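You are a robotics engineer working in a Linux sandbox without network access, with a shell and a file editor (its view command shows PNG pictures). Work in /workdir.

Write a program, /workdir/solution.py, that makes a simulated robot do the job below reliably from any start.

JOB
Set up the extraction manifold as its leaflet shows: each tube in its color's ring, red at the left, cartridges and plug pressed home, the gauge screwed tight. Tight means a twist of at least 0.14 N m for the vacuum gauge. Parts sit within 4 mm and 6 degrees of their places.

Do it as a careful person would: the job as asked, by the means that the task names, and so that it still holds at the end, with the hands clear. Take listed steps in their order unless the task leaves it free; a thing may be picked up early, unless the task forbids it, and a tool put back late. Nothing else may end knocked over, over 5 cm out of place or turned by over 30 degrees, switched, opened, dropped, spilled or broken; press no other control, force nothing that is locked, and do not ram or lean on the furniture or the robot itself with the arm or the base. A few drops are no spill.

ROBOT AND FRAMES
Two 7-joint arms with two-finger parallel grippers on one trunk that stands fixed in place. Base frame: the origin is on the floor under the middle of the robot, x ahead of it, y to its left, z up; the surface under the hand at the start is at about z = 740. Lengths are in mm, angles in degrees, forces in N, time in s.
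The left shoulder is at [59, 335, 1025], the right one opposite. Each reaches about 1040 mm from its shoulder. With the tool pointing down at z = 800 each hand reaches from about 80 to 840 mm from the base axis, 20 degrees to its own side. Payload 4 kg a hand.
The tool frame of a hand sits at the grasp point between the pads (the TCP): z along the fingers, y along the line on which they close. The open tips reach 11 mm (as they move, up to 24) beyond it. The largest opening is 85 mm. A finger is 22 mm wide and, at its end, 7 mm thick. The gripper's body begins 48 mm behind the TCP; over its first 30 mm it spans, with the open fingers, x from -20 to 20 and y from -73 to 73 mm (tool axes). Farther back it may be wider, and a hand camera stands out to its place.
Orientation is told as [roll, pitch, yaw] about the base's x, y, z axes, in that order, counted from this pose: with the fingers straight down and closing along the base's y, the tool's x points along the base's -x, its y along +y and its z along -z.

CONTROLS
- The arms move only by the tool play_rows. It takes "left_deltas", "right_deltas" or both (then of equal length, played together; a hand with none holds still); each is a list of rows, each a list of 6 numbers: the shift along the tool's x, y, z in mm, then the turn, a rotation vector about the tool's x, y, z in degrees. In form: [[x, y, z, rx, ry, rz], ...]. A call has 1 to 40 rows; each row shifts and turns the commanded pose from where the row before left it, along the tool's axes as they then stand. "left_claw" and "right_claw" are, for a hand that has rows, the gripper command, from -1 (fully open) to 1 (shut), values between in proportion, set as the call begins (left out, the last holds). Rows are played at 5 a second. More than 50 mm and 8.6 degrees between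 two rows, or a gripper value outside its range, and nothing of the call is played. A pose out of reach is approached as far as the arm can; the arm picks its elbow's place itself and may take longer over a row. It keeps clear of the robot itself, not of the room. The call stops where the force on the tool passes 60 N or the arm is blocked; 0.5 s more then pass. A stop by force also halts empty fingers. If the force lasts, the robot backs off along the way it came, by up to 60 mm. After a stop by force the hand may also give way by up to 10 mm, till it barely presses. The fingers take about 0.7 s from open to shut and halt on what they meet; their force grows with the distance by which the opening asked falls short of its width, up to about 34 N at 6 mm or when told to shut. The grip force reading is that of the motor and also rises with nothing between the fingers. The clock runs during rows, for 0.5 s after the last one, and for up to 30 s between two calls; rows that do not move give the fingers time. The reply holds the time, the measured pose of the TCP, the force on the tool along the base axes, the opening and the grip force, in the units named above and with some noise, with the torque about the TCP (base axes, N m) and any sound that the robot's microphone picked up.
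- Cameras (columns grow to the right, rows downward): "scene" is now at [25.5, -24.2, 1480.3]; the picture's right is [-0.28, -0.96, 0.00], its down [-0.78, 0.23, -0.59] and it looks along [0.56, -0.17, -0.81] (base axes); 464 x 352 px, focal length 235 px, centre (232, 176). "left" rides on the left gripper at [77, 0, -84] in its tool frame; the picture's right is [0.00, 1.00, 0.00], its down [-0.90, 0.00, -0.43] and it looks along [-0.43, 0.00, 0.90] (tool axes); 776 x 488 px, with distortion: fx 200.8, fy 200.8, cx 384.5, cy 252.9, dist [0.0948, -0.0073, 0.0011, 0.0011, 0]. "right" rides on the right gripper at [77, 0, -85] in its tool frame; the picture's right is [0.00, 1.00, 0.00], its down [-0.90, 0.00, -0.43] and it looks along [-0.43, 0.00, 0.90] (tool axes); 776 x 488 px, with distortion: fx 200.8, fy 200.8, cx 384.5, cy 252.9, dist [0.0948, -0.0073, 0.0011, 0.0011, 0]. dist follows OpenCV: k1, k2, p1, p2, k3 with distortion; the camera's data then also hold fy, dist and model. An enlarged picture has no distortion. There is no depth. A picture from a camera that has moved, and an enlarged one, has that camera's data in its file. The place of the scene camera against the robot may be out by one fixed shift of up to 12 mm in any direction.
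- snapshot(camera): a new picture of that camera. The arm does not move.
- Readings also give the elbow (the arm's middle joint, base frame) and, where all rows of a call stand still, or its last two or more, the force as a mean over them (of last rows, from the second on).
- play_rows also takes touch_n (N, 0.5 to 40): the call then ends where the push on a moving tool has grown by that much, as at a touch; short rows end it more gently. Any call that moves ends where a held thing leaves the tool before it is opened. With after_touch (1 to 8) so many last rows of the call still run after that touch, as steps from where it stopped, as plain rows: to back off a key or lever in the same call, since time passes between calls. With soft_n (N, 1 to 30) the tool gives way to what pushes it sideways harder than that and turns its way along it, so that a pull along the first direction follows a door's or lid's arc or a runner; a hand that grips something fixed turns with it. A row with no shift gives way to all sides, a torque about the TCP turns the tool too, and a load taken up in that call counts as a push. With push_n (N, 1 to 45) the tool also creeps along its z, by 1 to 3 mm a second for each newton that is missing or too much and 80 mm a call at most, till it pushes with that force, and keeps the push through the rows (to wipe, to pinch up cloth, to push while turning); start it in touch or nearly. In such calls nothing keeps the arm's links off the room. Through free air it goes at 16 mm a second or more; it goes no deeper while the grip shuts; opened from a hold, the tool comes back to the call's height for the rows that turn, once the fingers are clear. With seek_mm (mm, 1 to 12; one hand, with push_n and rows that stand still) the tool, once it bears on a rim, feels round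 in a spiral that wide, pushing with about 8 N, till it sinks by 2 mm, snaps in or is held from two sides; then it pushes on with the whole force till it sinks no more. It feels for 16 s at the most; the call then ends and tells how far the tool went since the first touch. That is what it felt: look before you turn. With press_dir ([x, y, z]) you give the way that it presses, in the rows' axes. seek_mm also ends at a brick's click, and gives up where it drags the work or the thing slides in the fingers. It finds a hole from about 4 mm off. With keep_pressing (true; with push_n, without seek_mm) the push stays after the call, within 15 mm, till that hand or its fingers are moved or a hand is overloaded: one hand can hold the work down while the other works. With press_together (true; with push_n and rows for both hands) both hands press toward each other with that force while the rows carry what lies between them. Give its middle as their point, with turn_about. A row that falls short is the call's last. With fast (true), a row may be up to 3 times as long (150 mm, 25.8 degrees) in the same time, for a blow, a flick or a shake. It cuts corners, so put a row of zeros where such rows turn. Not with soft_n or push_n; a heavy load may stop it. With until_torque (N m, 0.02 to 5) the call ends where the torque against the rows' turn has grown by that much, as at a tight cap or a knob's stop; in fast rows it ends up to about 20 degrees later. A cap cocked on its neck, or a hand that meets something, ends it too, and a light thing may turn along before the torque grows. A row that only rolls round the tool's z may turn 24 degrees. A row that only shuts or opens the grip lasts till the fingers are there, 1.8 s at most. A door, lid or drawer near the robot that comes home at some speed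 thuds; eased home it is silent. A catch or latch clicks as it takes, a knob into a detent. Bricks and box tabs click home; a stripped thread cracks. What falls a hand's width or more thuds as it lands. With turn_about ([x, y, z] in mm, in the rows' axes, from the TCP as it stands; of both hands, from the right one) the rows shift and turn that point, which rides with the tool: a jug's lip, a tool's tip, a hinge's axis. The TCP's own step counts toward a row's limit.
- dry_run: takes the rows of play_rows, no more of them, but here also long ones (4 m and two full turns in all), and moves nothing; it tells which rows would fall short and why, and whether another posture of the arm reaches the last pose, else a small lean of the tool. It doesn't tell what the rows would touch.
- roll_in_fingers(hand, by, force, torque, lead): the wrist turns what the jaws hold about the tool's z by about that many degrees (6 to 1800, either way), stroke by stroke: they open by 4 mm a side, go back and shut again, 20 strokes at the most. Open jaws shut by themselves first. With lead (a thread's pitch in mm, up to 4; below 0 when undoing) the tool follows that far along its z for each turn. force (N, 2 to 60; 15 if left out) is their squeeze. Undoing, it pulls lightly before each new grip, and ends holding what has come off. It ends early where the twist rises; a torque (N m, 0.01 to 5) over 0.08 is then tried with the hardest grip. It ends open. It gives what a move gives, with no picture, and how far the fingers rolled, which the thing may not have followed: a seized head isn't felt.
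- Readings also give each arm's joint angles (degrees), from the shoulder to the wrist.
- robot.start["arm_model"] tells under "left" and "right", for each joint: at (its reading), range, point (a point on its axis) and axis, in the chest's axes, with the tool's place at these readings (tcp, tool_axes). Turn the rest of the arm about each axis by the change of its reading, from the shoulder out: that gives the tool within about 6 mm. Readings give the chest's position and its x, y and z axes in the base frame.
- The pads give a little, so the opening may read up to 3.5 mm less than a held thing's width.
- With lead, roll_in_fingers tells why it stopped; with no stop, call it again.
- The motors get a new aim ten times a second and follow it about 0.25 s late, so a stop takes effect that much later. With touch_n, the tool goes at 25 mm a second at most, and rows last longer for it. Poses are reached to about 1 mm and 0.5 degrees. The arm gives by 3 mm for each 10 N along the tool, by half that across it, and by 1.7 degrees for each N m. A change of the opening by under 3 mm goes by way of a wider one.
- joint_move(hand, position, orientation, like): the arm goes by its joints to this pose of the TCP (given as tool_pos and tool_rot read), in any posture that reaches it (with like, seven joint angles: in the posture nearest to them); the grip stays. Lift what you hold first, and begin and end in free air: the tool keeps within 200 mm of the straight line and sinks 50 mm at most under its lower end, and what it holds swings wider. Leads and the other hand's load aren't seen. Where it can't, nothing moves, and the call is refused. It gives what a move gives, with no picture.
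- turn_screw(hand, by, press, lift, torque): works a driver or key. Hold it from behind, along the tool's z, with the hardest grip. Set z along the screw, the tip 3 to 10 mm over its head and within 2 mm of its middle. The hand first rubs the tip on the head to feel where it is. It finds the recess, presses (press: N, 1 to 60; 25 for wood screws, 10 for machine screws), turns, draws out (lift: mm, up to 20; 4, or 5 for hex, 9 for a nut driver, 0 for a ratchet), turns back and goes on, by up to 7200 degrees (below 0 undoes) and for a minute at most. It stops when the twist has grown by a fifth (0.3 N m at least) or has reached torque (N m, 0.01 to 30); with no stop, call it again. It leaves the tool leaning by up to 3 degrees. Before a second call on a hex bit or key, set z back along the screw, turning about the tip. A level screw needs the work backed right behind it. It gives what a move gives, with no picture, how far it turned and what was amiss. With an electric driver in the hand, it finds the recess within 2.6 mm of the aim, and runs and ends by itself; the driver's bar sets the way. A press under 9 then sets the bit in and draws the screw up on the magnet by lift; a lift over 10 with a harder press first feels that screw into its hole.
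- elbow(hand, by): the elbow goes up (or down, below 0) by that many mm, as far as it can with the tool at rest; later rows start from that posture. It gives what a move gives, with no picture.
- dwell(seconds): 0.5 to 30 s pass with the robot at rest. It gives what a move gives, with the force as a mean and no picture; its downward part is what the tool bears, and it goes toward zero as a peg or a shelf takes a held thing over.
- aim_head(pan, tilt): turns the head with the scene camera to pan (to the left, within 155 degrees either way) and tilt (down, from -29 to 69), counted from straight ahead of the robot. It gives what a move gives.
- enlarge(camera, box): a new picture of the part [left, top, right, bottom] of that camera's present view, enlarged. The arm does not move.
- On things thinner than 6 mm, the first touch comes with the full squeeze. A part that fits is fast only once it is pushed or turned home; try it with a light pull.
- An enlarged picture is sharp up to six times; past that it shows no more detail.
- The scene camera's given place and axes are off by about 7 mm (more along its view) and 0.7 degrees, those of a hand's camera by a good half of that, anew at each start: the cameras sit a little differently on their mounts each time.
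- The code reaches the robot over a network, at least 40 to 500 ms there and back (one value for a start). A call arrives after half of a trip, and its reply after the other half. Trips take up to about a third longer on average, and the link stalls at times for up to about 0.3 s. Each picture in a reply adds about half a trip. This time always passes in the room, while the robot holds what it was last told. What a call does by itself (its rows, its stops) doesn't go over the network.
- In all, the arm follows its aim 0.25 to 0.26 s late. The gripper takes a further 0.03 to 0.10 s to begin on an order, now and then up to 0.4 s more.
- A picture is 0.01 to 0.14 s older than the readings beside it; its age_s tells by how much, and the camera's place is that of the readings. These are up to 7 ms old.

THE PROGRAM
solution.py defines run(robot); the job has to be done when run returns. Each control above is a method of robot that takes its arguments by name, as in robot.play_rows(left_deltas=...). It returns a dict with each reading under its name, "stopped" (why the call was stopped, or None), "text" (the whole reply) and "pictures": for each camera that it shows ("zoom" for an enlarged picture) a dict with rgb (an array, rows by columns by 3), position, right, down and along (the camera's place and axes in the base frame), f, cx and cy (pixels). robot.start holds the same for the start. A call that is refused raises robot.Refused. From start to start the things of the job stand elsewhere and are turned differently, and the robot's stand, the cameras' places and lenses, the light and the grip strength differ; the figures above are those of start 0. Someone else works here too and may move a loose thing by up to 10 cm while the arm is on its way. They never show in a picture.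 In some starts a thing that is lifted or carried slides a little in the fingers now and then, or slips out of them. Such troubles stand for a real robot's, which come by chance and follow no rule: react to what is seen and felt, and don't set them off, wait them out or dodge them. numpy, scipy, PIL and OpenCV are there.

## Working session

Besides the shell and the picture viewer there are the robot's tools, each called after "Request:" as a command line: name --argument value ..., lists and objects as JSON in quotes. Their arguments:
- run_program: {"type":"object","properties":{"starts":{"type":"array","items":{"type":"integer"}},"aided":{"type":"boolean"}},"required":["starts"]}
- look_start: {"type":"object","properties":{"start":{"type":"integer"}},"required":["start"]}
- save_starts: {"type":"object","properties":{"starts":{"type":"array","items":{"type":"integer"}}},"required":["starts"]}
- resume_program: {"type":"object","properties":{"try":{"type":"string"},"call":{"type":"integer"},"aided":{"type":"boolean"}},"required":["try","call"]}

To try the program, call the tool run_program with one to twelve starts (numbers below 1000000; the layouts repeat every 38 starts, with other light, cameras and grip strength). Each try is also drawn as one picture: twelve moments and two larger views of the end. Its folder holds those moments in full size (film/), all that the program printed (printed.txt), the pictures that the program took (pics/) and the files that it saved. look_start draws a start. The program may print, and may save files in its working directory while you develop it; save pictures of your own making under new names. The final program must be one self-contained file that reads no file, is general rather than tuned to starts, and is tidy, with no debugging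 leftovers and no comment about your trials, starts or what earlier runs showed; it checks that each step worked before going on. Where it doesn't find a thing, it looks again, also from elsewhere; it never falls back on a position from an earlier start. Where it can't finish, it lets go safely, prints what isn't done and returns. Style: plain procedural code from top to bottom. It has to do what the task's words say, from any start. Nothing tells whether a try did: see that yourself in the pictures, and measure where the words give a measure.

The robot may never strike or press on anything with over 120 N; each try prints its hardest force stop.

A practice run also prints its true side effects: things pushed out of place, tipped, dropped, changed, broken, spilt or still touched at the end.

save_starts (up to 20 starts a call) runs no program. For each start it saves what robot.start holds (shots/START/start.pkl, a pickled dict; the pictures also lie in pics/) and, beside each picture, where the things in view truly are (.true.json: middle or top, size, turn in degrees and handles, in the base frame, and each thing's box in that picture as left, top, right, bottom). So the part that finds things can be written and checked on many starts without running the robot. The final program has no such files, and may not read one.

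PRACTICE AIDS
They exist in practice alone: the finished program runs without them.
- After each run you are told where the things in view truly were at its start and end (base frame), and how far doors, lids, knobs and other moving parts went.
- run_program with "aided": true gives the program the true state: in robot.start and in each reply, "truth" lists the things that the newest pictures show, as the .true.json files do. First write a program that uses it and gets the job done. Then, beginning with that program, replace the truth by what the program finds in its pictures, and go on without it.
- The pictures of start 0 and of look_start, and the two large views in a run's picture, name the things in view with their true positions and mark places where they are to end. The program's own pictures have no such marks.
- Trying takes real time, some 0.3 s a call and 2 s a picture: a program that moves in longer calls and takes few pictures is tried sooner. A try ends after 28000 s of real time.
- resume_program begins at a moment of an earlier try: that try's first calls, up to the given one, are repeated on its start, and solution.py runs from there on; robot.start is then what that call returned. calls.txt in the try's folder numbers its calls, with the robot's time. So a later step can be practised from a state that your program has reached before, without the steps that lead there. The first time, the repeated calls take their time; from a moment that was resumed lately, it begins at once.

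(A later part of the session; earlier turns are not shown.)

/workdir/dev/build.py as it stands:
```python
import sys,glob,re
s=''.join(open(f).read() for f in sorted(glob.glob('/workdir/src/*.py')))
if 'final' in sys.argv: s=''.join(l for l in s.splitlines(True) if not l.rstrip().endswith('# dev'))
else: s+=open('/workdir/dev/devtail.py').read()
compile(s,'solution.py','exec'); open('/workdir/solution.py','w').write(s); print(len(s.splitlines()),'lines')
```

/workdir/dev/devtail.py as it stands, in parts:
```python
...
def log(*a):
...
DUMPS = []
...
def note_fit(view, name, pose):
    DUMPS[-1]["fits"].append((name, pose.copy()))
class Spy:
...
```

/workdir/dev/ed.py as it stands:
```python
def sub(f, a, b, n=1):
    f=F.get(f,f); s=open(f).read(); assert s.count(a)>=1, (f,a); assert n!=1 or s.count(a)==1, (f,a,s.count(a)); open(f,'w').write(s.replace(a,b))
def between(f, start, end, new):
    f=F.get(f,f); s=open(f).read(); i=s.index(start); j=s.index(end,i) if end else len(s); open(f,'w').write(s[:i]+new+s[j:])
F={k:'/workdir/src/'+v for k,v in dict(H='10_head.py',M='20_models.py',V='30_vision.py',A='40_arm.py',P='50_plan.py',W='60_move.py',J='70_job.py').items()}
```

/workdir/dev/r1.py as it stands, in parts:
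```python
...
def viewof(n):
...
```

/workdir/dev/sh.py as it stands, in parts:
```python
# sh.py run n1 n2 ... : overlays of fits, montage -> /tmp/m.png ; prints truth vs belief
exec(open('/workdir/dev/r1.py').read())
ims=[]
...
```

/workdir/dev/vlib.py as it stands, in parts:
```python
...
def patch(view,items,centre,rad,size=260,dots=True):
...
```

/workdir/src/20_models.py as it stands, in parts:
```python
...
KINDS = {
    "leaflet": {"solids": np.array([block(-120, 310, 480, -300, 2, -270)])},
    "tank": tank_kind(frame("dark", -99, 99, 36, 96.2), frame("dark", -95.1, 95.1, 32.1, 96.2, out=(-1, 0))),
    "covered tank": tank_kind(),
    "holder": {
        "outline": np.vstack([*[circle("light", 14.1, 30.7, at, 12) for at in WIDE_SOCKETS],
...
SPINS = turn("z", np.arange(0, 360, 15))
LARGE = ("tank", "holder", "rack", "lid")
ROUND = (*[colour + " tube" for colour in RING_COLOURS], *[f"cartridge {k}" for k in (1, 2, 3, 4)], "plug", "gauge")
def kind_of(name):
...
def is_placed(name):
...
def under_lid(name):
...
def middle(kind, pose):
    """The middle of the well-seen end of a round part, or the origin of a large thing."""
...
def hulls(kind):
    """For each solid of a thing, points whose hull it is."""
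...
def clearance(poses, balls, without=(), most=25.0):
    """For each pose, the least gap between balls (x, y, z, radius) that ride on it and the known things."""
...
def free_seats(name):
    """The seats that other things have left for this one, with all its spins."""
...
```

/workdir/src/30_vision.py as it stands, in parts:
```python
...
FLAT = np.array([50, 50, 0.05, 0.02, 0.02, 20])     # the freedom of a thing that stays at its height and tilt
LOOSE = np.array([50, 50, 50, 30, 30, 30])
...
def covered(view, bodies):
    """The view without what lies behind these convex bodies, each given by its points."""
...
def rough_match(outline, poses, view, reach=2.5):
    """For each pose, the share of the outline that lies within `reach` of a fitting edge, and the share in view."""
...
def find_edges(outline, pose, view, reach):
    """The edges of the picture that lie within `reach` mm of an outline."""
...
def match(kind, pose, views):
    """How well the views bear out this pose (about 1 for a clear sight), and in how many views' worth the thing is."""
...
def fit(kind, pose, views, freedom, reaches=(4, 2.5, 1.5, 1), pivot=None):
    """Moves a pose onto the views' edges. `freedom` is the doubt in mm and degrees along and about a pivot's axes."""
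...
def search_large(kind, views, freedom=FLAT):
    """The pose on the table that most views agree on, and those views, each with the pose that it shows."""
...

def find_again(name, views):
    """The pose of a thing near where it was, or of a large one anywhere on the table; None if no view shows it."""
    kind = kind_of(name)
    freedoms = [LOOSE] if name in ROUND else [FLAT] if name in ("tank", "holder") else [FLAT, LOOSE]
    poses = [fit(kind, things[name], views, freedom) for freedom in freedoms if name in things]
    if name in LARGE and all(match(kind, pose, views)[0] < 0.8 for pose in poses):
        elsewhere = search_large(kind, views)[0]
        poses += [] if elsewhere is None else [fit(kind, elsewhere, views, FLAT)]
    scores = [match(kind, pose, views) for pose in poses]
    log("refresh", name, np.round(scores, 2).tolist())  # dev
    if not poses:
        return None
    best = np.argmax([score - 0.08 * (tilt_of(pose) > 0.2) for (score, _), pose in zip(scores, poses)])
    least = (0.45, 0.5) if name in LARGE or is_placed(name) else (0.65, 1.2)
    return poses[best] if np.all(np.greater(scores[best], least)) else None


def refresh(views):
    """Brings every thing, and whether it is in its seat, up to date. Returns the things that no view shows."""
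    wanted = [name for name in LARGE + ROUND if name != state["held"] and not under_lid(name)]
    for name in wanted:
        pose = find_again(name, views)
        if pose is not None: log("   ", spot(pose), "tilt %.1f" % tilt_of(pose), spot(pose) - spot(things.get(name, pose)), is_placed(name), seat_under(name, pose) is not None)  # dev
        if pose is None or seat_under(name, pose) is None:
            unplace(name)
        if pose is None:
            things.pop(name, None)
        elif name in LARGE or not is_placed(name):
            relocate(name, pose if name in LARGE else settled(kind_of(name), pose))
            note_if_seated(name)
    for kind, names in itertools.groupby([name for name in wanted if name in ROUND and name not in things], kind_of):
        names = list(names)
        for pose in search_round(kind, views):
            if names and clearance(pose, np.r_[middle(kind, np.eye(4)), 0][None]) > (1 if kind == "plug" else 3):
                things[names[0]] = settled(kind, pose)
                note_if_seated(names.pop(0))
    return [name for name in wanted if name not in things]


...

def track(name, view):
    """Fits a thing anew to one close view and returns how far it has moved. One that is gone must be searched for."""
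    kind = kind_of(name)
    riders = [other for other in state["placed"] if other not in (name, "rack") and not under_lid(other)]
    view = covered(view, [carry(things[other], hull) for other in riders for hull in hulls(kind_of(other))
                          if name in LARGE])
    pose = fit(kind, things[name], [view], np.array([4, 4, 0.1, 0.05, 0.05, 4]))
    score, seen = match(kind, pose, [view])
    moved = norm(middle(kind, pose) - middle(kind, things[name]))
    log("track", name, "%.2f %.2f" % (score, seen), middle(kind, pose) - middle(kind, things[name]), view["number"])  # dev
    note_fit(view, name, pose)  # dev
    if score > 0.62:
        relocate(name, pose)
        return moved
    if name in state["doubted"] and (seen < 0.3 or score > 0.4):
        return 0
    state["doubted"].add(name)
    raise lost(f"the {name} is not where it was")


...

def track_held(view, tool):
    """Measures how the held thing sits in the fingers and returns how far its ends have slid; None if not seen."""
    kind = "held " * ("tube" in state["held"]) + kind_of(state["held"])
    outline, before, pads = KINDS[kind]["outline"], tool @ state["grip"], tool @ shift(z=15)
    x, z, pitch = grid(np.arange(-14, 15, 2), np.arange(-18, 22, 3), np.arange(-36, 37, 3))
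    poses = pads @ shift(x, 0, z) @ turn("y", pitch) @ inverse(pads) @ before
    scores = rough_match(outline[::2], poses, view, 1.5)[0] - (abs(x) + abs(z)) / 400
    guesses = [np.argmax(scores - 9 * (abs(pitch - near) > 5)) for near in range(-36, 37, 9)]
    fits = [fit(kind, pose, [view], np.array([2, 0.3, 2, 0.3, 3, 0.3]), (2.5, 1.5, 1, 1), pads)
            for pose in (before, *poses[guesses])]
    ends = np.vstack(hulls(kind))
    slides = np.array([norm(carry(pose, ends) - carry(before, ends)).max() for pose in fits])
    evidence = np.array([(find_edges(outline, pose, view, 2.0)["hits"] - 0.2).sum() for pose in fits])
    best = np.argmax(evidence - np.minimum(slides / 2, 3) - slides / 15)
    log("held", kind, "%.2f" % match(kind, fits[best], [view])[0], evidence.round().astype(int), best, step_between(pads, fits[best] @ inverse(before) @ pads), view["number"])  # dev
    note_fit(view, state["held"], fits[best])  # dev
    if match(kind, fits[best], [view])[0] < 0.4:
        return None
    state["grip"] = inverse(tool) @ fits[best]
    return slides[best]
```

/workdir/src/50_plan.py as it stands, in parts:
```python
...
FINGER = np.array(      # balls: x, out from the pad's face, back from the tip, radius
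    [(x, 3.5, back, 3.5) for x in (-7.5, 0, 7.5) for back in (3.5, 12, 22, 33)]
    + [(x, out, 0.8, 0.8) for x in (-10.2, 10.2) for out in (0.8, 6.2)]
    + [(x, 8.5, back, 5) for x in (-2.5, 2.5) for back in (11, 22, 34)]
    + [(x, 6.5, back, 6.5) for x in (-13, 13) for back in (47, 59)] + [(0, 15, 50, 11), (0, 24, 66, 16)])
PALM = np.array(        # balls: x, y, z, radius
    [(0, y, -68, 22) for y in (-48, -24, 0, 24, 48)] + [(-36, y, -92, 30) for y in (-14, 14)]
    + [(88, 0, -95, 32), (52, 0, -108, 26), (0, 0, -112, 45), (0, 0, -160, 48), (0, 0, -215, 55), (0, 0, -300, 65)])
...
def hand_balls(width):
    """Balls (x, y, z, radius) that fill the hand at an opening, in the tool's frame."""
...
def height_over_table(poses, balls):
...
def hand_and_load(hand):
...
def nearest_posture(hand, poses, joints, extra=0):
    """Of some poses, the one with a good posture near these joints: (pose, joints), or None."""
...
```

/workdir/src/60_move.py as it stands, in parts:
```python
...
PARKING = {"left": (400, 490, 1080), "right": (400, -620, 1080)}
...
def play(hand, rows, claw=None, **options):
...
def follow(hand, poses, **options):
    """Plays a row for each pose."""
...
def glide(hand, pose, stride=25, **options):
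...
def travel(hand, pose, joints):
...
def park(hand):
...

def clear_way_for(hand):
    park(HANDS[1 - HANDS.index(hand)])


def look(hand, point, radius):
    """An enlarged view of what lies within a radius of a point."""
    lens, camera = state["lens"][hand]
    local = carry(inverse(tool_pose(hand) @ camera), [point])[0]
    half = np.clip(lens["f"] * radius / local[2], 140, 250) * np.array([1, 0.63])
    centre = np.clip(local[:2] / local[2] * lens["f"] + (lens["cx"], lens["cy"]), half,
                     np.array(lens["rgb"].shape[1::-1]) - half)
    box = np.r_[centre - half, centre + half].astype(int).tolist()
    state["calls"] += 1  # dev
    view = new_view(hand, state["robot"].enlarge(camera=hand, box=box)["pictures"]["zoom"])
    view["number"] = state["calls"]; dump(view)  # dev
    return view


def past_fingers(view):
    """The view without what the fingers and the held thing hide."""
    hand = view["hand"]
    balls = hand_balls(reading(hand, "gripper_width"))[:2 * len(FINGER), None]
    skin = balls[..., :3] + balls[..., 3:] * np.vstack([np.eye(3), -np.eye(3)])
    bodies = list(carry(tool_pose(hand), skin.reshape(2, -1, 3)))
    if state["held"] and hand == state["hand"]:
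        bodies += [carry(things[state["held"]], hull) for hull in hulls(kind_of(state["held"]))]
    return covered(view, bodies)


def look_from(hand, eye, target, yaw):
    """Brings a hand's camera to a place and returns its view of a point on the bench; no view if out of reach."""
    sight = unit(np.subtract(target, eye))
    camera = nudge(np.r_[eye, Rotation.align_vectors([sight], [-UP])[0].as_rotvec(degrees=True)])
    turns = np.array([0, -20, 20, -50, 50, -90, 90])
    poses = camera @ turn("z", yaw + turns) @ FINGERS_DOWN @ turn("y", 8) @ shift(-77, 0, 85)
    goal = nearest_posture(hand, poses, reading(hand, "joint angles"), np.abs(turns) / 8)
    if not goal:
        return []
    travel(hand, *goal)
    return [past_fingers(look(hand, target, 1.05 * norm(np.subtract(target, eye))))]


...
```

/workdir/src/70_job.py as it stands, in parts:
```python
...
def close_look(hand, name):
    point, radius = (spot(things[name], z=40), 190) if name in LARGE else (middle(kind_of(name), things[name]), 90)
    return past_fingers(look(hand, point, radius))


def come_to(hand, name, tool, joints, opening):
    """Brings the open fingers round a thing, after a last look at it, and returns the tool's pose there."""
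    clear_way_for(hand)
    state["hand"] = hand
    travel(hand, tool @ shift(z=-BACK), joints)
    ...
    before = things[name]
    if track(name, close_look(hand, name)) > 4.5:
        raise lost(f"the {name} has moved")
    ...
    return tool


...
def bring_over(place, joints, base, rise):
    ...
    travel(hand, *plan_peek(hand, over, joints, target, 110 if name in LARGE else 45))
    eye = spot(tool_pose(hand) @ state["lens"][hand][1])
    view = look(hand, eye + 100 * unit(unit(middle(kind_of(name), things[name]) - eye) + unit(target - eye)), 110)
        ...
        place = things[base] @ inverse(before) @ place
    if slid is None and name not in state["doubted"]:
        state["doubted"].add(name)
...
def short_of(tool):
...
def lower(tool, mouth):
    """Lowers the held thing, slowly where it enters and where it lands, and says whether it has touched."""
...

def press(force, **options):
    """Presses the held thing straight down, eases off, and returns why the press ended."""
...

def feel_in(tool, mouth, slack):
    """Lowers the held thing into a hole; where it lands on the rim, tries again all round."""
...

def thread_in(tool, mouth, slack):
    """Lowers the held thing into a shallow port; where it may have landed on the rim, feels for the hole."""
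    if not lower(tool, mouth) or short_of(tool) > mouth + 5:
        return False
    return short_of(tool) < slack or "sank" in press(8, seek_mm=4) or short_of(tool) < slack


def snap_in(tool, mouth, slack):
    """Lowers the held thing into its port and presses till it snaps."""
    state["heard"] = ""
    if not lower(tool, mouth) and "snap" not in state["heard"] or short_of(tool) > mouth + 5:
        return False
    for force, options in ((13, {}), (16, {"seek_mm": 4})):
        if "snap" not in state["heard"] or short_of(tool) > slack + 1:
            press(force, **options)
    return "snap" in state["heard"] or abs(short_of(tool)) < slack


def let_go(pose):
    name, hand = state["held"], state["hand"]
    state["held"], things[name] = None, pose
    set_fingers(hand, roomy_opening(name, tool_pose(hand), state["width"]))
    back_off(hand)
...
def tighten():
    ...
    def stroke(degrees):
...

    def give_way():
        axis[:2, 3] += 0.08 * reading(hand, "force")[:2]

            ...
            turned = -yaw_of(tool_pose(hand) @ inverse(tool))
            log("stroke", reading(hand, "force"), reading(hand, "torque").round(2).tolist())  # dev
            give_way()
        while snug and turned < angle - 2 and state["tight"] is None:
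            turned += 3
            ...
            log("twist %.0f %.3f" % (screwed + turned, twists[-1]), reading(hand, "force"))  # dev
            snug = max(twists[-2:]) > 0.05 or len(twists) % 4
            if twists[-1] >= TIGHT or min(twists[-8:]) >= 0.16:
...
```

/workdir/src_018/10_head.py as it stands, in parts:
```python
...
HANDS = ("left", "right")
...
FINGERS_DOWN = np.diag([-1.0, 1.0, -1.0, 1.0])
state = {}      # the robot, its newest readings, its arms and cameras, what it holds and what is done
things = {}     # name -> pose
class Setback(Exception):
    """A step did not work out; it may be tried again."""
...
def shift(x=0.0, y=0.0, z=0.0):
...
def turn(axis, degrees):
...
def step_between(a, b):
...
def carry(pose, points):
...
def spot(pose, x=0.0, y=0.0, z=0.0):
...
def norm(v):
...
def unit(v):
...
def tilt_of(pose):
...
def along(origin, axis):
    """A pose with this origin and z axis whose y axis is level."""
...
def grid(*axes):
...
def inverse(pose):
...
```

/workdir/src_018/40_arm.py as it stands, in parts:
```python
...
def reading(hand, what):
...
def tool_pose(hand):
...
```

```bash
cd /workdir; python - <<'E'
import sys; sys.argv=['','020_start27']
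exec(open('/workdir/dev/r1.py').read())
ns=[d['number'] for d in D if 386<d['number']<=408]; print(ns)
ims=[];V=[]
for n in ns:
    v,d=viewof(n); v=past_fingers(v); V.append(v)
    p=things['tank']
    riders=[o for o in state['placed'] if o!='rack' and not under_lid(o)]
    v2=covered(v,[carry(things[o],h) for o in riders for h in hulls(kind_of(o))])
    print(n,np.round(match('covered tank',p,[v]),2),np.round(match('covered tank',p,[v2]),2))
    ims.append(patch(v2,[('covered tank',p)],spot(p,27,0,30),190,size=380))
Image.fromarray(np.vstack([np.hstack(ims[:4]),np.hstack(ims[4:8])])).save('/tmp/m.png')
E
```

```text
[392, 394, 396, 398, 401, 404, 406, 408]
392 [0.19 1.  ] [0.38 0.11]
394 [0. 0.] [0. 0.]
396 [0.32 0.61] [0.65 0.25]
398 [0.38 1.  ] [0.79 0.33]
401 [0.18 0.12] [0.18 0.12]
404 [0.2 1. ] [0.42 0.25]
406 [0.39 0.97] [0.88 0.29]
408 [0.56 0.95] [0.9  0.25]
```

View /tmp/m.png

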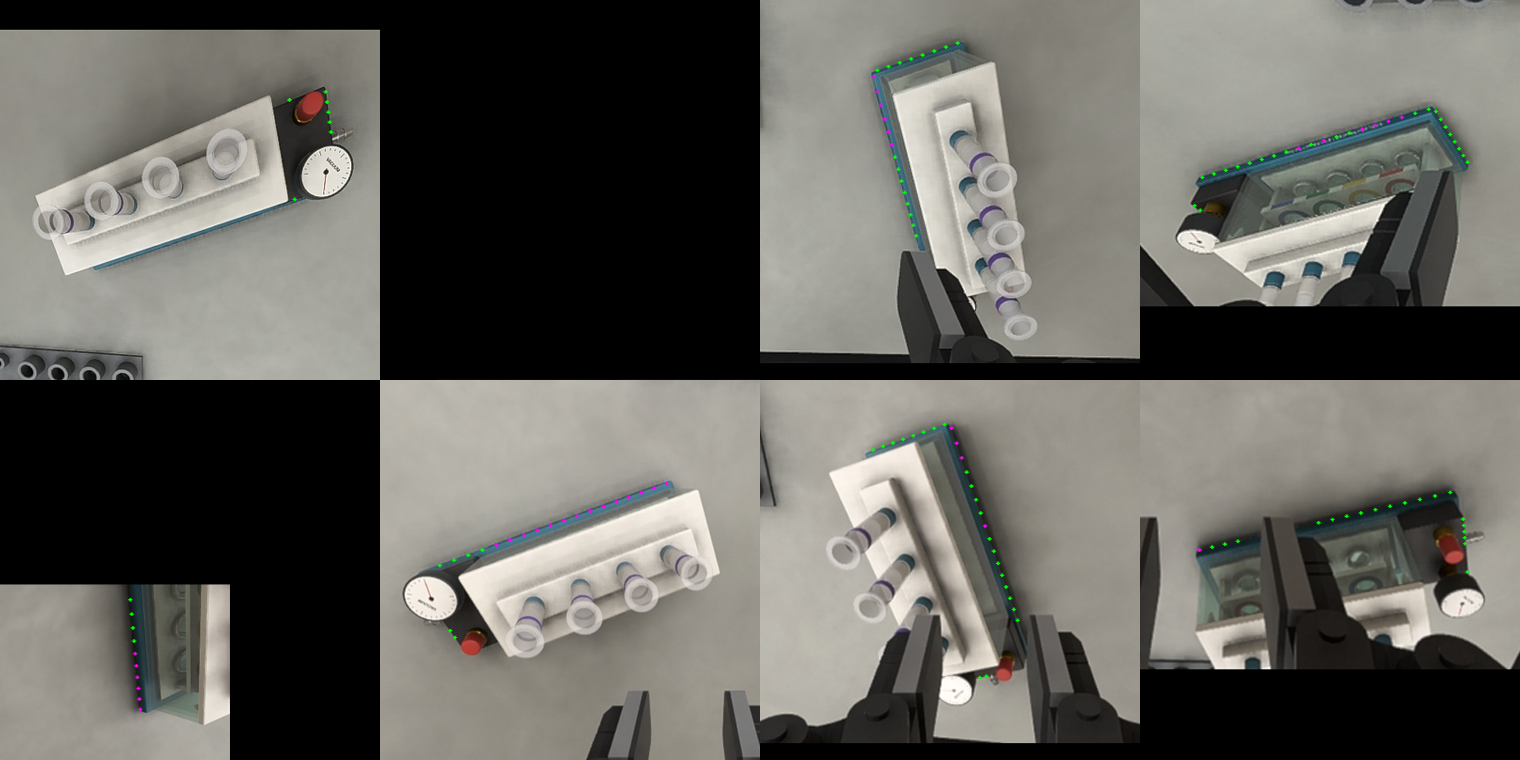

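```bash
cd /workdir; grep -B9 -A12 'plug does not' runs/020_start1/log.txt | grep -v -e route -e 'put cost' | cut -c1-170; grep -B3 'lid is not where' runs/020_start1/log.txt | cut -c1-170;  grep -B4 -A8 'tube has slid' runs/020_start27/log.txt | grep -v -e route -e 'put cost'| cut -c1-170; grep -e 'stroke ' runs/020_start1/log.txt | tail -6
```

```text
[269 664] held plug 1.07 [14 13 12 11  9 10 16 15 14 16] 0 [ 0.8 -0.1 -1.5  0.   0.2 -0. ] 269
[269 664] track tank 0.92 0.95 [ 0.  -0.8 -0. ] 269
[272 672]   ! [] stopped in row 9 (right hand): the force on the tool changed by as much as was asked; the commanded pose now l
[272 672] lowered 9.7 off [ 0.3 -0.3] [ 0.1 -1.1  0.3] True
[273 674] pressed 13 {} [ 653.  -225.8  834.1] [-1.5  0.1 12.9] None
[276 678] eased 0.4 [ 0.  -0.3  2.7]
[277 684]   ! [] stopped in row 10 (right hand): it sank and bears again, or is held from two sides; the commanded pose is now 
[277 684] pressed 16 {'seek_mm': 4} [ 652.6 -225.2  826.3] [-0.5  0.3  1.6] stopped in row 10 (right hand): it sank and bears again, or is held from two sides; the comman
[277 684] eased 0.0 [-0.5  0.3  1.6]
[278 687] SETBACK the plug does not go in
[282 692] held plug 1.15 [18  9  9 12 12 14 18 17 17 19] 0 [-0.2 -0.2  0.3  0.1  1.7 -0.1] 282
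[282 692] track tank 0.98 0.97 [ 0.4  0.8 -0. ] 282
[285 700]   ! [] stopped in row 13 (right hand): the force on the tool changed by as much as was asked; the commanded pose now 
[285 700] lowered 6.7 off [ 0.3 -0. ] [-0.6  0.6 -0.2] True
[286 703] pressed 13 {} [ 653.8 -226.6  825.4] [-2.8  0.2 13.5] None
[289 706] eased 0.3 [-0.6  1.2  3. ]
[290 714]   ! ['heard: snap'] stopped in row 10 (right hand): it sank and bears again, or is held from two sides; the commanded pose is now 
[290 714] pressed 16 {'seek_mm': 4} [ 653.4 -229.7  824.6] [0.6 1.  1.6] stopped in row 10 (right hand): it sank and bears again, or is held from two sides; the commanded
[290 714] eased 0.0 [0.6 1.  1.6]
[294 719] confirm plug 1.16 1.00 [ 0.2 -0.2  0.4  0.1 -0.  -0. ] 294
[215 529] route 3 [-54. -33. -15.   0.]
[220 540] held cartridge 1.27 [38  8 10 14 40 41 33 14 16 15] 5 [ 2.   0.  -1.5 -0.  -1.3 -0.2] 220
[220 540] track lid 0.18 0.07 [ 1.6 -0.6  0. ] 220
[220 540] SETBACK the lid is not where it was
[91 214] held held green tube 1.24 [33  7 27 27 25 36 29 24 14 16] 5 [-3.9  0.1  7.3  0.3  2.7 -0.1] 91
[91 214] track rack 1.07 0.68 [-0.1 -0.5  0. ] 91
[91 214] SETBACK the green tube has slid in the fingers
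[95 219] held held green tube 1.16 [33 17 20 14 32 30 26 18 17 16] 0 [ 1.3 -0.1 -1.4 -0.2 -1.4  0.1] 95
[95 219] track rack 1.07 0.62 [ 0.6  0.3 -0. ] 95
[98 227]   ! [] stopped in row 14 (right hand): the force on the tool changed by as much as was asked; the commanded pose now 
[98 227] lowered 35.3 off [-0.5  0.1] [-0.4 -0.3 -0.5] True
[100 230]   ! [] stopped in row 9 (right hand): the force on the tool changed by as much as was asked; the commanded pose now l
[100 230] lowered 36.5 off [ 0.3 -0.7] [-0.8  0.   0.6] True
[393 964] stroke [2.9 2.7 2.8] [0.0, 0.06, 0.02]
[397 974] stroke [1.1 3.  0.4] [0.03, 0.0, 0.0]
[401 982] stroke [3.6 3.6 1.3] [0.03, 0.02, 0.01]
[405 992] stroke [ 3.5 -0.7 -0.5] [0.04, -0.01, 0.03]
[409 1001] stroke [ 3.1 -2.6  0.8] [0.03, 0.0, 0.08]
[413 1010] stroke [1.5 1.5 0.3] [-0.01, -0.06, -0.16]
```

```bash
cd /workdir; grep -B6 -A3 'twist 1070' runs/020_start1/log.txt | cut -c1-200; grep -rhoE "stopped in row [0-9]+ \((right|left) hand\): [^\"']{60,400}" runs/00[0-9]_*/*.txt runs/01[0-6]_*/*.txt 2>/dev/null | sed -E 's/row [0-9]+ \((right|left) hand\)//; s/[0-9.]+/N/g' | sort | uniq -c | sort -rn | head -8 | cut -c1-420
```

```text
[405 992] stroke [ 3.5 -0.7 -0.5] [0.04, -0.01, 0.03]
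[408 998] grip 38.7 35.3 [ 3.2  1.6 -0.5]
[409 1001] stroke [ 3.1 -2.6  0.8] [0.03, 0.0, 0.08]
[412 1007] grip 39.1 35.7 [1.4 0.9 0.2]
[413 1010]   ! [] stopped in row 9 (right hand): the torque grew by the amount asked; the commanded pose is now the measured one
[413 1010] stroke [1.5 1.5 0.3] [-0.01, -0.06, -0.16]
[420 1018] twist 1070 0.109 [-8.5 -8.1 13.5]
[427 1028] twist 1073 0.153 [-8.4 -6.7 13. ]
[434 1037] twist 1076 0.169 [-9.5 -6.8 12.4]
[441 1046] twist 1079 0.191 [-10.6  -6.5  13.2]
      2 stopped in : the torque grew by the amount asked; the commanded pose is now the measured one
      2 stopped in : the force on the tool changed by as much as was asked; the commanded pose now lies on the row
```

```bash
cd /workdir; cp -r src src_020; python - <<'E'
exec(open('dev/ed.py').read())
# vision
between('V','def find_again(name, views):','def refresh(views):','''def without_riders(name, pose, views):
    """The views without what the things in their seats would hide of a large thing at this pose."""
    riders = [other for other in state["placed"] if other not in (name, "rack") and not under_lid(other)]
    change = pose @ inverse(things.get(name, pose))
    bodies = [carry(change @ things[other], hull) for other in riders for hull in hulls(kind_of(other))]
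    return [covered(view, bodies) for view in views] if name in LARGE else views


def find_again(name, views):
    """The pose of a thing near where it was, or of a large one anywhere on the table; None if no view shows it."""
    def fitted(guess, freedom):
        bare = without_riders(name, guess, views)
        pose = fit(kind_of(name), guess, bare, freedom)
        return pose, *match(kind_of(name), pose, bare)

    freedoms = [LOOSE] if name in ROUND else [FLAT] if name in ("tank", "holder") else [FLAT, LOOSE]
    fits = [fitted(things[name], freedom) for freedom in freedoms if name in things]
    if name in LARGE and all(score < 0.8 for _, score, _ in fits):
        elsewhere = search_large(kind_of(name), views)[0]
        fits += [] if elsewhere is None else [fitted(elsewhere, FLAT)]
    log("refresh", name, np.round([item[1:] for item in fits], 2).tolist())  # dev
    least = (0.45, 0.5) if name in LARGE or is_placed(name) else (0.65, 1.2)
    fits = [(score - 0.08 * (tilt_of(pose) > 0.2), pose) for pose, score, seen in fits
            if score > least[0] and seen > least[1]]
    return max(fits, key=lambda item: item[0])[1] if fits else None


''')
between('V','def track(name, view):','    if score > 0.62','''def track(name, views):
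    """Fits a thing anew to close views and returns how far it has moved. One that is gone must be searched for."""
    kind, views = kind_of(name), without_riders(name, things[name], views)
    pose = fit(kind, things[name], views, np.array([4, 4, 0.1, 0.05, 0.05, 4]))
    score, seen = max(match(kind, pose, [view]) for view in views)
    moved = norm(middle(kind, pose) - middle(kind, things[name]))
    log("track", name, np.round([match(kind, pose, [view]) for view in views], 2).tolist(), middle(kind, pose) - middle(kind, things[name]), views[-1]["number"])  # dev
    for view in views: note_fit(view, name, pose)  # dev
''')
between('V','def track_held(view, tool):',None,'''def track_held(views, tool):
    """Measures how the held thing sits in the fingers and returns how far its ends have slid; None if not seen."""
    kind = "held " * ("tube" in state["held"]) + kind_of(state["held"])
    outline, before, pads = KINDS[kind]["outline"], tool @ state["grip"], tool @ shift(z=15)
    x, z, pitch = grid(np.arange(-14, 15, 2), np.arange(-18, 22, 3), np.arange(-36, 37, 3))
    poses = pads @ shift(x, 0, z) @ turn("y", pitch) @ inverse(pads) @ before
    scores = sum(rough_match(outline[::2], poses, view, 1.5)[0] for view in views) - (abs(x) + abs(z)) / 400
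    guesses = [np.argmax(scores - 9 * (abs(pitch - near) > 5)) for near in range(-36, 37, 9)]
    fits = [fit(kind, pose, views, np.array([2, 0.3, 2, 0.3, 3, 0.3]), (2.5, 1.5, 1, 1), pads)
            for pose in (before, *poses[guesses])]
    ends = np.vstack(hulls(kind))
    slides = np.array([norm(carry(pose, ends) - carry(before, ends)).max() for pose in fits])
    evidence = np.array([sum((find_edges(outline, pose, view, 2.0)["hits"] - 0.2).sum() for view in views)
                         for pose in fits])
    best = np.argmax(evidence - np.minimum(slides / 2, 3) - slides / 15)
    log("held", kind, np.round([match(kind, fits[best], [view]) for view in views], 2).tolist(), evidence.round().astype(int), best, step_between(pads, fits[best] @ inverse(before) @ pads), views[-1]["number"])  # dev
    for view in views: note_fit(view, state["held"], fits[best])  # dev
    if max(match(kind, fits[best], [view])[0] for view in views) < 0.4:
        return None
    state["grip"] = inverse(tool) @ fits[best]
    return slides[best]
''')
# plan
open(F['P'],'a').write('''

def plan_side_view(hand, points, tools):
    """A pose and joints from which a free hand sees two points from beside the other hand's fingers, or None.

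    It keeps to its own side, and clear of the other hand at each of these tool poses.
    """
    heading, fall, span, roll, aside = grid(np.arange(0, 360, 15), (20, 34), (280, 400), np.arange(0, 360, 45), (8, 28))
    eyes = shift(*np.mean(points, 0)) @ turn("z", heading) @ turn("y", 90 + fall) @ shift(z=-span)
    poses = eyes @ turn("z", roll) @ turn("x", -aside) @ inverse(state["lens"][hand][1])
    mine, theirs = np.vstack([PALM, (0, 0, -10, 60)]), np.vstack([PALM, hand_and_load(state["hand"])[::4]])
    apart = np.min([norm(carry(inverse(tool) @ poses, mine[:, :3])[:, :, None] - theirs[:, :3])
                    - mine[:, 3:] - theirs[:, 3] for tool in tools], (0, 2, 3))
    own_side = (spot(poses, z=-310) - spot(tools[0], z=-310))[:, 1] * (1 if hand == "left" else -1)
    free = (apart > 70) & (own_side > 220) & (clearance(poses, mine, most=60.0) > 50)
    costs = 10 / np.maximum(np.abs(eyes[:, :3, 2] @ tools[0][:3, 1]), 0.1) + span / 60
    for point, weight in zip(points, (20, 6)):
        sights = along(np.array(point), unit(spot(eyes) - point))
        costs += weight * (clearance(sights, np.array([(0, 0, z, 0) for z in range(30, 200, 12)])) < 8)
    costs += state["chance"].random(len(costs)) * 2 * state["attempt"]
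    return nearest_posture(hand, poses, reading(hand, "joint angles"), np.where(free, costs, np.inf))
''')
# move
between('W','def clear_way_for(hand):','def look(hand','''def other_than(hand):
    return HANDS[1 - HANDS.index(hand)]


''')
sub('W','clear_way_for(hand)','park(other_than(hand))')
sub('J','clear_way_for(hand)','park(other_than(hand))',2)
sub('W','140, 250)','70, 250)')
between('W','def past_fingers(view):','def look_from','''def fingers_of(hand):
    """For each finger, points whose hull it is."""
    balls = hand_balls(reading(hand, "gripper_width"))[:2 * len(FINGER), None]
    skin = balls[..., :3] + balls[..., 3:] * np.vstack([np.eye(3), -np.eye(3)])
    return list(carry(tool_pose(hand), skin.reshape(2, -1, 3)))


def past_fingers(view):
    """The view without what the fingers and the held thing hide."""
    bodies = fingers_of(view["hand"])
    if state["held"] and view["hand"] == state["hand"]:
        bodies += [carry(things[state["held"]], hull) for hull in hulls(kind_of(state["held"]))]
    return covered(view, bodies)


def side_views(points, tools, radius):
    """The free hand's view of the held thing and its goal, if it can get one."""
    hand = other_than(state["hand"])
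    goal = plan_side_view(hand, points, tools)
    if not goal:
        return []
    travel(hand, *goal)
    log("side view %.2f" % abs(unit(spot(goal[0] @ state["lens"][hand][1]) - points[0]) @ tools[0][:3, 1]), spot(goal[0]), "tilt %.0f" % (180 - tilt_of(goal[0])))  # dev
    return [covered(past_fingers(look(hand, np.mean(points, 0), radius)), fingers_of(state["hand"]))]


''')
# job
sub('J','(middle(kind_of(name), things[name]), 90)','(middle(kind_of(name), things[name]), 105)')
sub('J','track(name, close_look(hand, name))','track(name, [close_look(hand, name)])')
between('J','    eye = spot(tool_pose(hand) @ state["lens"]','    if slid is None','''    eye, load = spot(tool_pose(hand) @ state["lens"][hand][1]), middle(kind_of(name), things[name])
    beside = side_views([load, target], [tool_pose(hand), over, place @ inverse(state["grip"])],
                        260 if name in LARGE else 170)
    view = look(hand, eye + 100 * unit(unit(load - eye) + unit(target - eye)), 110)
    slid = track_held([view, *beside], tool_pose(hand))
    things[name] = tool_pose(hand) @ state["grip"]
    if base:
        before = things[base]
        if track(base, [past_fingers(view), *beside]) > 5:
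            raise Setback(f"the {base} has moved")
        place = things[base] @ inverse(before) @ place
''')
between('J','def press(force, **options):','def feel_in','''def press(tool, force):
    """Presses the held thing down till it bears with this force, but hardly deeper than its seat."""
    follow(state["hand"], shift(z=np.arange(short_of(tool) - 0.7, -6, -0.7)) @ tool, touch_n=force)
    log("pressed %.1f" % short_of(tool), reading(state["hand"], "force"), bool(state["reply"]["stopped"]))  # dev


def seek_hole(tool):
    """Feels round on the rim on which the held thing stands; returns the tool's goal over where it has come to be."""
    hand = state["hand"]
    play(hand, np.zeros((10, 6)), push_n=9, seek_mm=3, press_dir=(-tool_pose(hand)[2, :3]).tolist())
    log("sought %.1f" % short_of(tool), (spot(tool_pose(hand)) - spot(tool))[:2], reading(hand, "force"))  # dev
    if reading(hand, "force")[2] > 3:
        glide(hand, shift(z=0.2 * reading(hand, "force")[2]) @ state["aim"][hand])
    return shift(z=-short_of(tool)) @ tool_pose(hand)


''')
between('J','def thread_in','def let_go','''def thread_in(tool, mouth, slack):
    """Lowers the held thing into a shallow port; where it may have landed on the rim, feels for the hole."""
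    if not lower(tool, mouth) or short_of(tool) > mouth + 5:
        return False
    landing = short_of(tool)
    return landing > -4 and (landing < slack or -4 < short_of(seek_hole(tool)) < max(slack, landing - 2))


def snap_in(tool, mouth, slack):
    """Lowers the held thing into its port and presses till it snaps; on the rim, it feels for the hole."""
    state["heard"] = ""
    touched, landing = lower(tool, mouth), short_of(tool)
    if "snap" in state["heard"] or touched and slack < landing < mouth + 5:
        press(tool, 13)
        if "snap" not in state["heard"] and short_of(tool) > slack + 1:
            tool = seek_hole(tool)
            if -slack < short_of(tool) < mouth - 1:
                press(tool, 16)
    return "snap" in state["heard"] or abs(short_of(tool)) < slack < landing < mouth - 1.5


''')
sub('J','''        axis[:2, 3] += 0.08 * reading(hand, "force")[:2]''','''        axis[:3, 3] += reading(hand, "force") * (0.08, 0.08, 0.15)''')
sub('J','''            log("stroke", reading(hand, "force"), reading(hand, "torque").round(2).tolist())  # dev
            give_way()
''','''            log("stroke", reading(hand, "force"), reading(hand, "torque").round(2).tolist(), spot(tool_pose(hand)) - spot(stroke(turned)))  # dev
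            if snug:
                axis[:3, 3] += spot(tool_pose(hand)) - spot(stroke(turned))
            give_way()
''')
sub('J','''            snug = max(twists[-2:])''','''            give_way()
            snug = max(twists[-2:])''')
s=open('dev/devtail.py').read().replace('''    DUMPS[-1]["fits"].append((name, pose.copy()))''','''    [d for d in DUMPS if d["number"] == view["number"]][0]["fits"].append((name, pose.copy()))''')
open('dev/devtail.py','w').write(s)
E
python dev/build.py; export OMP_NUM_THREADS=1 OPENBLAS_NUM_THREADS=1; cat > /tmp/t.py <<'E'
import sys; sys.argv=['',sys.argv[1]]
exec(open('/workdir/dev/r1.py').read())
for d in D:
    if d['state']['held'] and d['fits'] and d['hand']==d['state']['hand']:
        v,d=viewof(d['number']); name=state['held']; h=state['hand']; o=other_than(h); k=KINDS[kind_of(name)]
        ld=middle(kind_of(name),things[name]); s=free_seats(name); s=s[norm(spot(s)-ld).argmin()]; tg=spot(s,z=k['mouth'])
        T=tool_pose(h); T2=shift(*(spot(s)-spot(things[name])))@T
        g=nearest_posture(o,shift(*PARKING[o])@SPINS@FINGERS_DOWN,reading(o,'joint angles')); state['reply'][o+'_joint angles']=g[1]
        t=time.process_time(); g=plan_side_view(o,[ld,tg],[T,shift(z=k['rise'])@T2,T2]); t=time.process_time()-t
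        if not g: print(name,'NONE'); continue
        eye=spot(g[0]@state['lens'][o][1])
        print(d['number'],name,h,'side %.2f'%abs(unit(eye-ld)@T[:3,1]),'dist %.0f'%norm(eye-ld),spot(g[0]).round(),'tilt %.0f'%(180-tilt_of(g[0])),'%.1fs'%t)
E
python /tmp/t.py 020_start1; python /tmp/t.py 020_start27 | awk 'NR%2'
```

```text
1709 lines
31 rack right side 0.88 dist 442 [611. 115. 954.] tilt 71 0.4s
51 red tube right side 0.85 dist 269 [559. 117. 925.] tilt 54 0.2s
71 yellow tube right side 0.89 dist 389 [545. 185. 972.] tilt 54 0.2s
91 green tube right side 0.89 dist 285 [593.  20. 922.] tilt 71 0.2s
111 blue tube right side 0.81 dist 387 [674.  66. 999.] tilt 69 0.2s
131 lid right side 0.80 dist 434 [616.  97. 992.] tilt 69 0.4s
150 cartridge 3 right side 0.89 dist 401 [659. 132. 980.] tilt 68 0.2s
172 cartridge 2 right side 0.98 dist 274 [605.  68. 938.] tilt 68 0.3s
194 cartridge 4 right side 0.88 dist 401 [599. 228. 980.] tilt 68 0.2s
220 cartridge 1 left side 0.99 dist 276 [ 626. -324.  961.] tilt 68 0.2s
243 cartridge 1 left side 0.99 dist 277 [ 627. -325.  961.] tilt 68 0.2s
269 plug right side 0.88 dist 401 [ 465. -133. 1019.] tilt 45 0.2s
282 plug right side 0.85 dist 400 [ 466. -127. 1019.] tilt 45 0.2s
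329 gauge right side 0.89 dist 256 [ 428. -218.  952.] tilt 72 0.3s
31 rack right side 0.93 dist 445 [430. 163. 909.] tilt 68 0.3s
71 yellow tube right side 0.92 dist 271 [473.  88. 926.] tilt 54 0.2s
95 green tube right side 0.94 dist 404 [459. 196. 895.] tilt 68 0.2s
139 lid right side 0.93 dist 445 [487. 170. 888.] tilt 68 0.5s
183 cartridge 1 right side 0.91 dist 284 [504.  51. 939.] tilt 68 0.2s
234 cartridge 2 right side 0.91 dist 284 [530.  31. 975.] tilt 83 0.2s
281 gauge left side 0.95 dist 247 [ 274. -351.  846.] tilt 68 0.2s
```

```bash
cd /workdir; python - <<'E'
exec(open('dev/ed.py').read())
sub('P','''    heading, fall, span, roll, aside = grid(np.arange(0, 360, 15), (20, 34), (280, 400), np.arange(0, 360, 45), (8, 28))
''','''    heading, fall, span, roll, aside = grid(range(0, 360, 15), (20, 32, 44), (280, 400), range(0, 360, 45), (8, 28))
''')
sub('P','''    free = (apart > 70) & (own_side > 220) & (clearance(poses, mine, most=60.0) > 50)
''','''    free = (apart > 70) & (own_side > 220) & (clearance(poses, mine, most=60.0) > 50)
    free &= height_over_table(poses, mine) > 160
''')
E
python dev/build.py; export OMP_NUM_THREADS=1 OPENBLAS_NUM_THREADS=1;python /tmp/t.py 020_start1 | tail -4; python /tmp/t.py 020_start27 | tail -3;  python /tmp/t.py 020_start22 | tail -9
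```

```text
1710 lines
243 cartridge 1 left side 0.99 dist 277 [ 627. -325.  961.] tilt 68 0.5s
269 plug right side 0.77 dist 393 [ 486. -190. 1055.] tilt 35 0.3s
282 plug right side 0.79 dist 393 [ 487. -161. 1087.] tilt 48 0.3s
329 gauge right side 0.82 dist 368 [ 369. -275. 1028.] tilt 40 0.4s
234 cartridge 2 right side 0.91 dist 284 [530.  31. 975.] tilt 83 0.4s
257 plug left side 0.86 dist 363 [ 192. -432.  994.] tilt 58 0.3s
281 gauge left side 0.86 dist 361 [ 250. -415. 1001.] tilt 58 0.4s
150 cartridge 2 right side 0.93 dist 270 [527. -71. 975.] tilt 83 0.4s
173 cartridge 3 right side 0.94 dist 285 [475. -46. 961.] tilt 68 0.4s
186 cartridge 3 right side 0.95 dist 285 [470. -81. 975.] tilt 83 0.4s
275 cartridge 4 right side 0.82 dist 258 [482.  -0. 960.] tilt 68 0.4s
277 cartridge 4 right side 0.81 dist 267 [ 495. -107. 1010.] tilt 71 0.4s
289 cartridge 4 right side 0.91 dist 269 [ 493. -113. 1011.] tilt 71 0.3s
291 cartridge 4 right side 0.78 dist 243 [ 482.  -48. 1011.] tilt 71 0.4s
304 cartridge 4 right side 0.78 dist 243 [ 483.  -48. 1011.] tilt 71 0.3s
307 cartridge 4 right side 0.62 dist 262 [581. -65. 961.] tilt 68 0.4s
```

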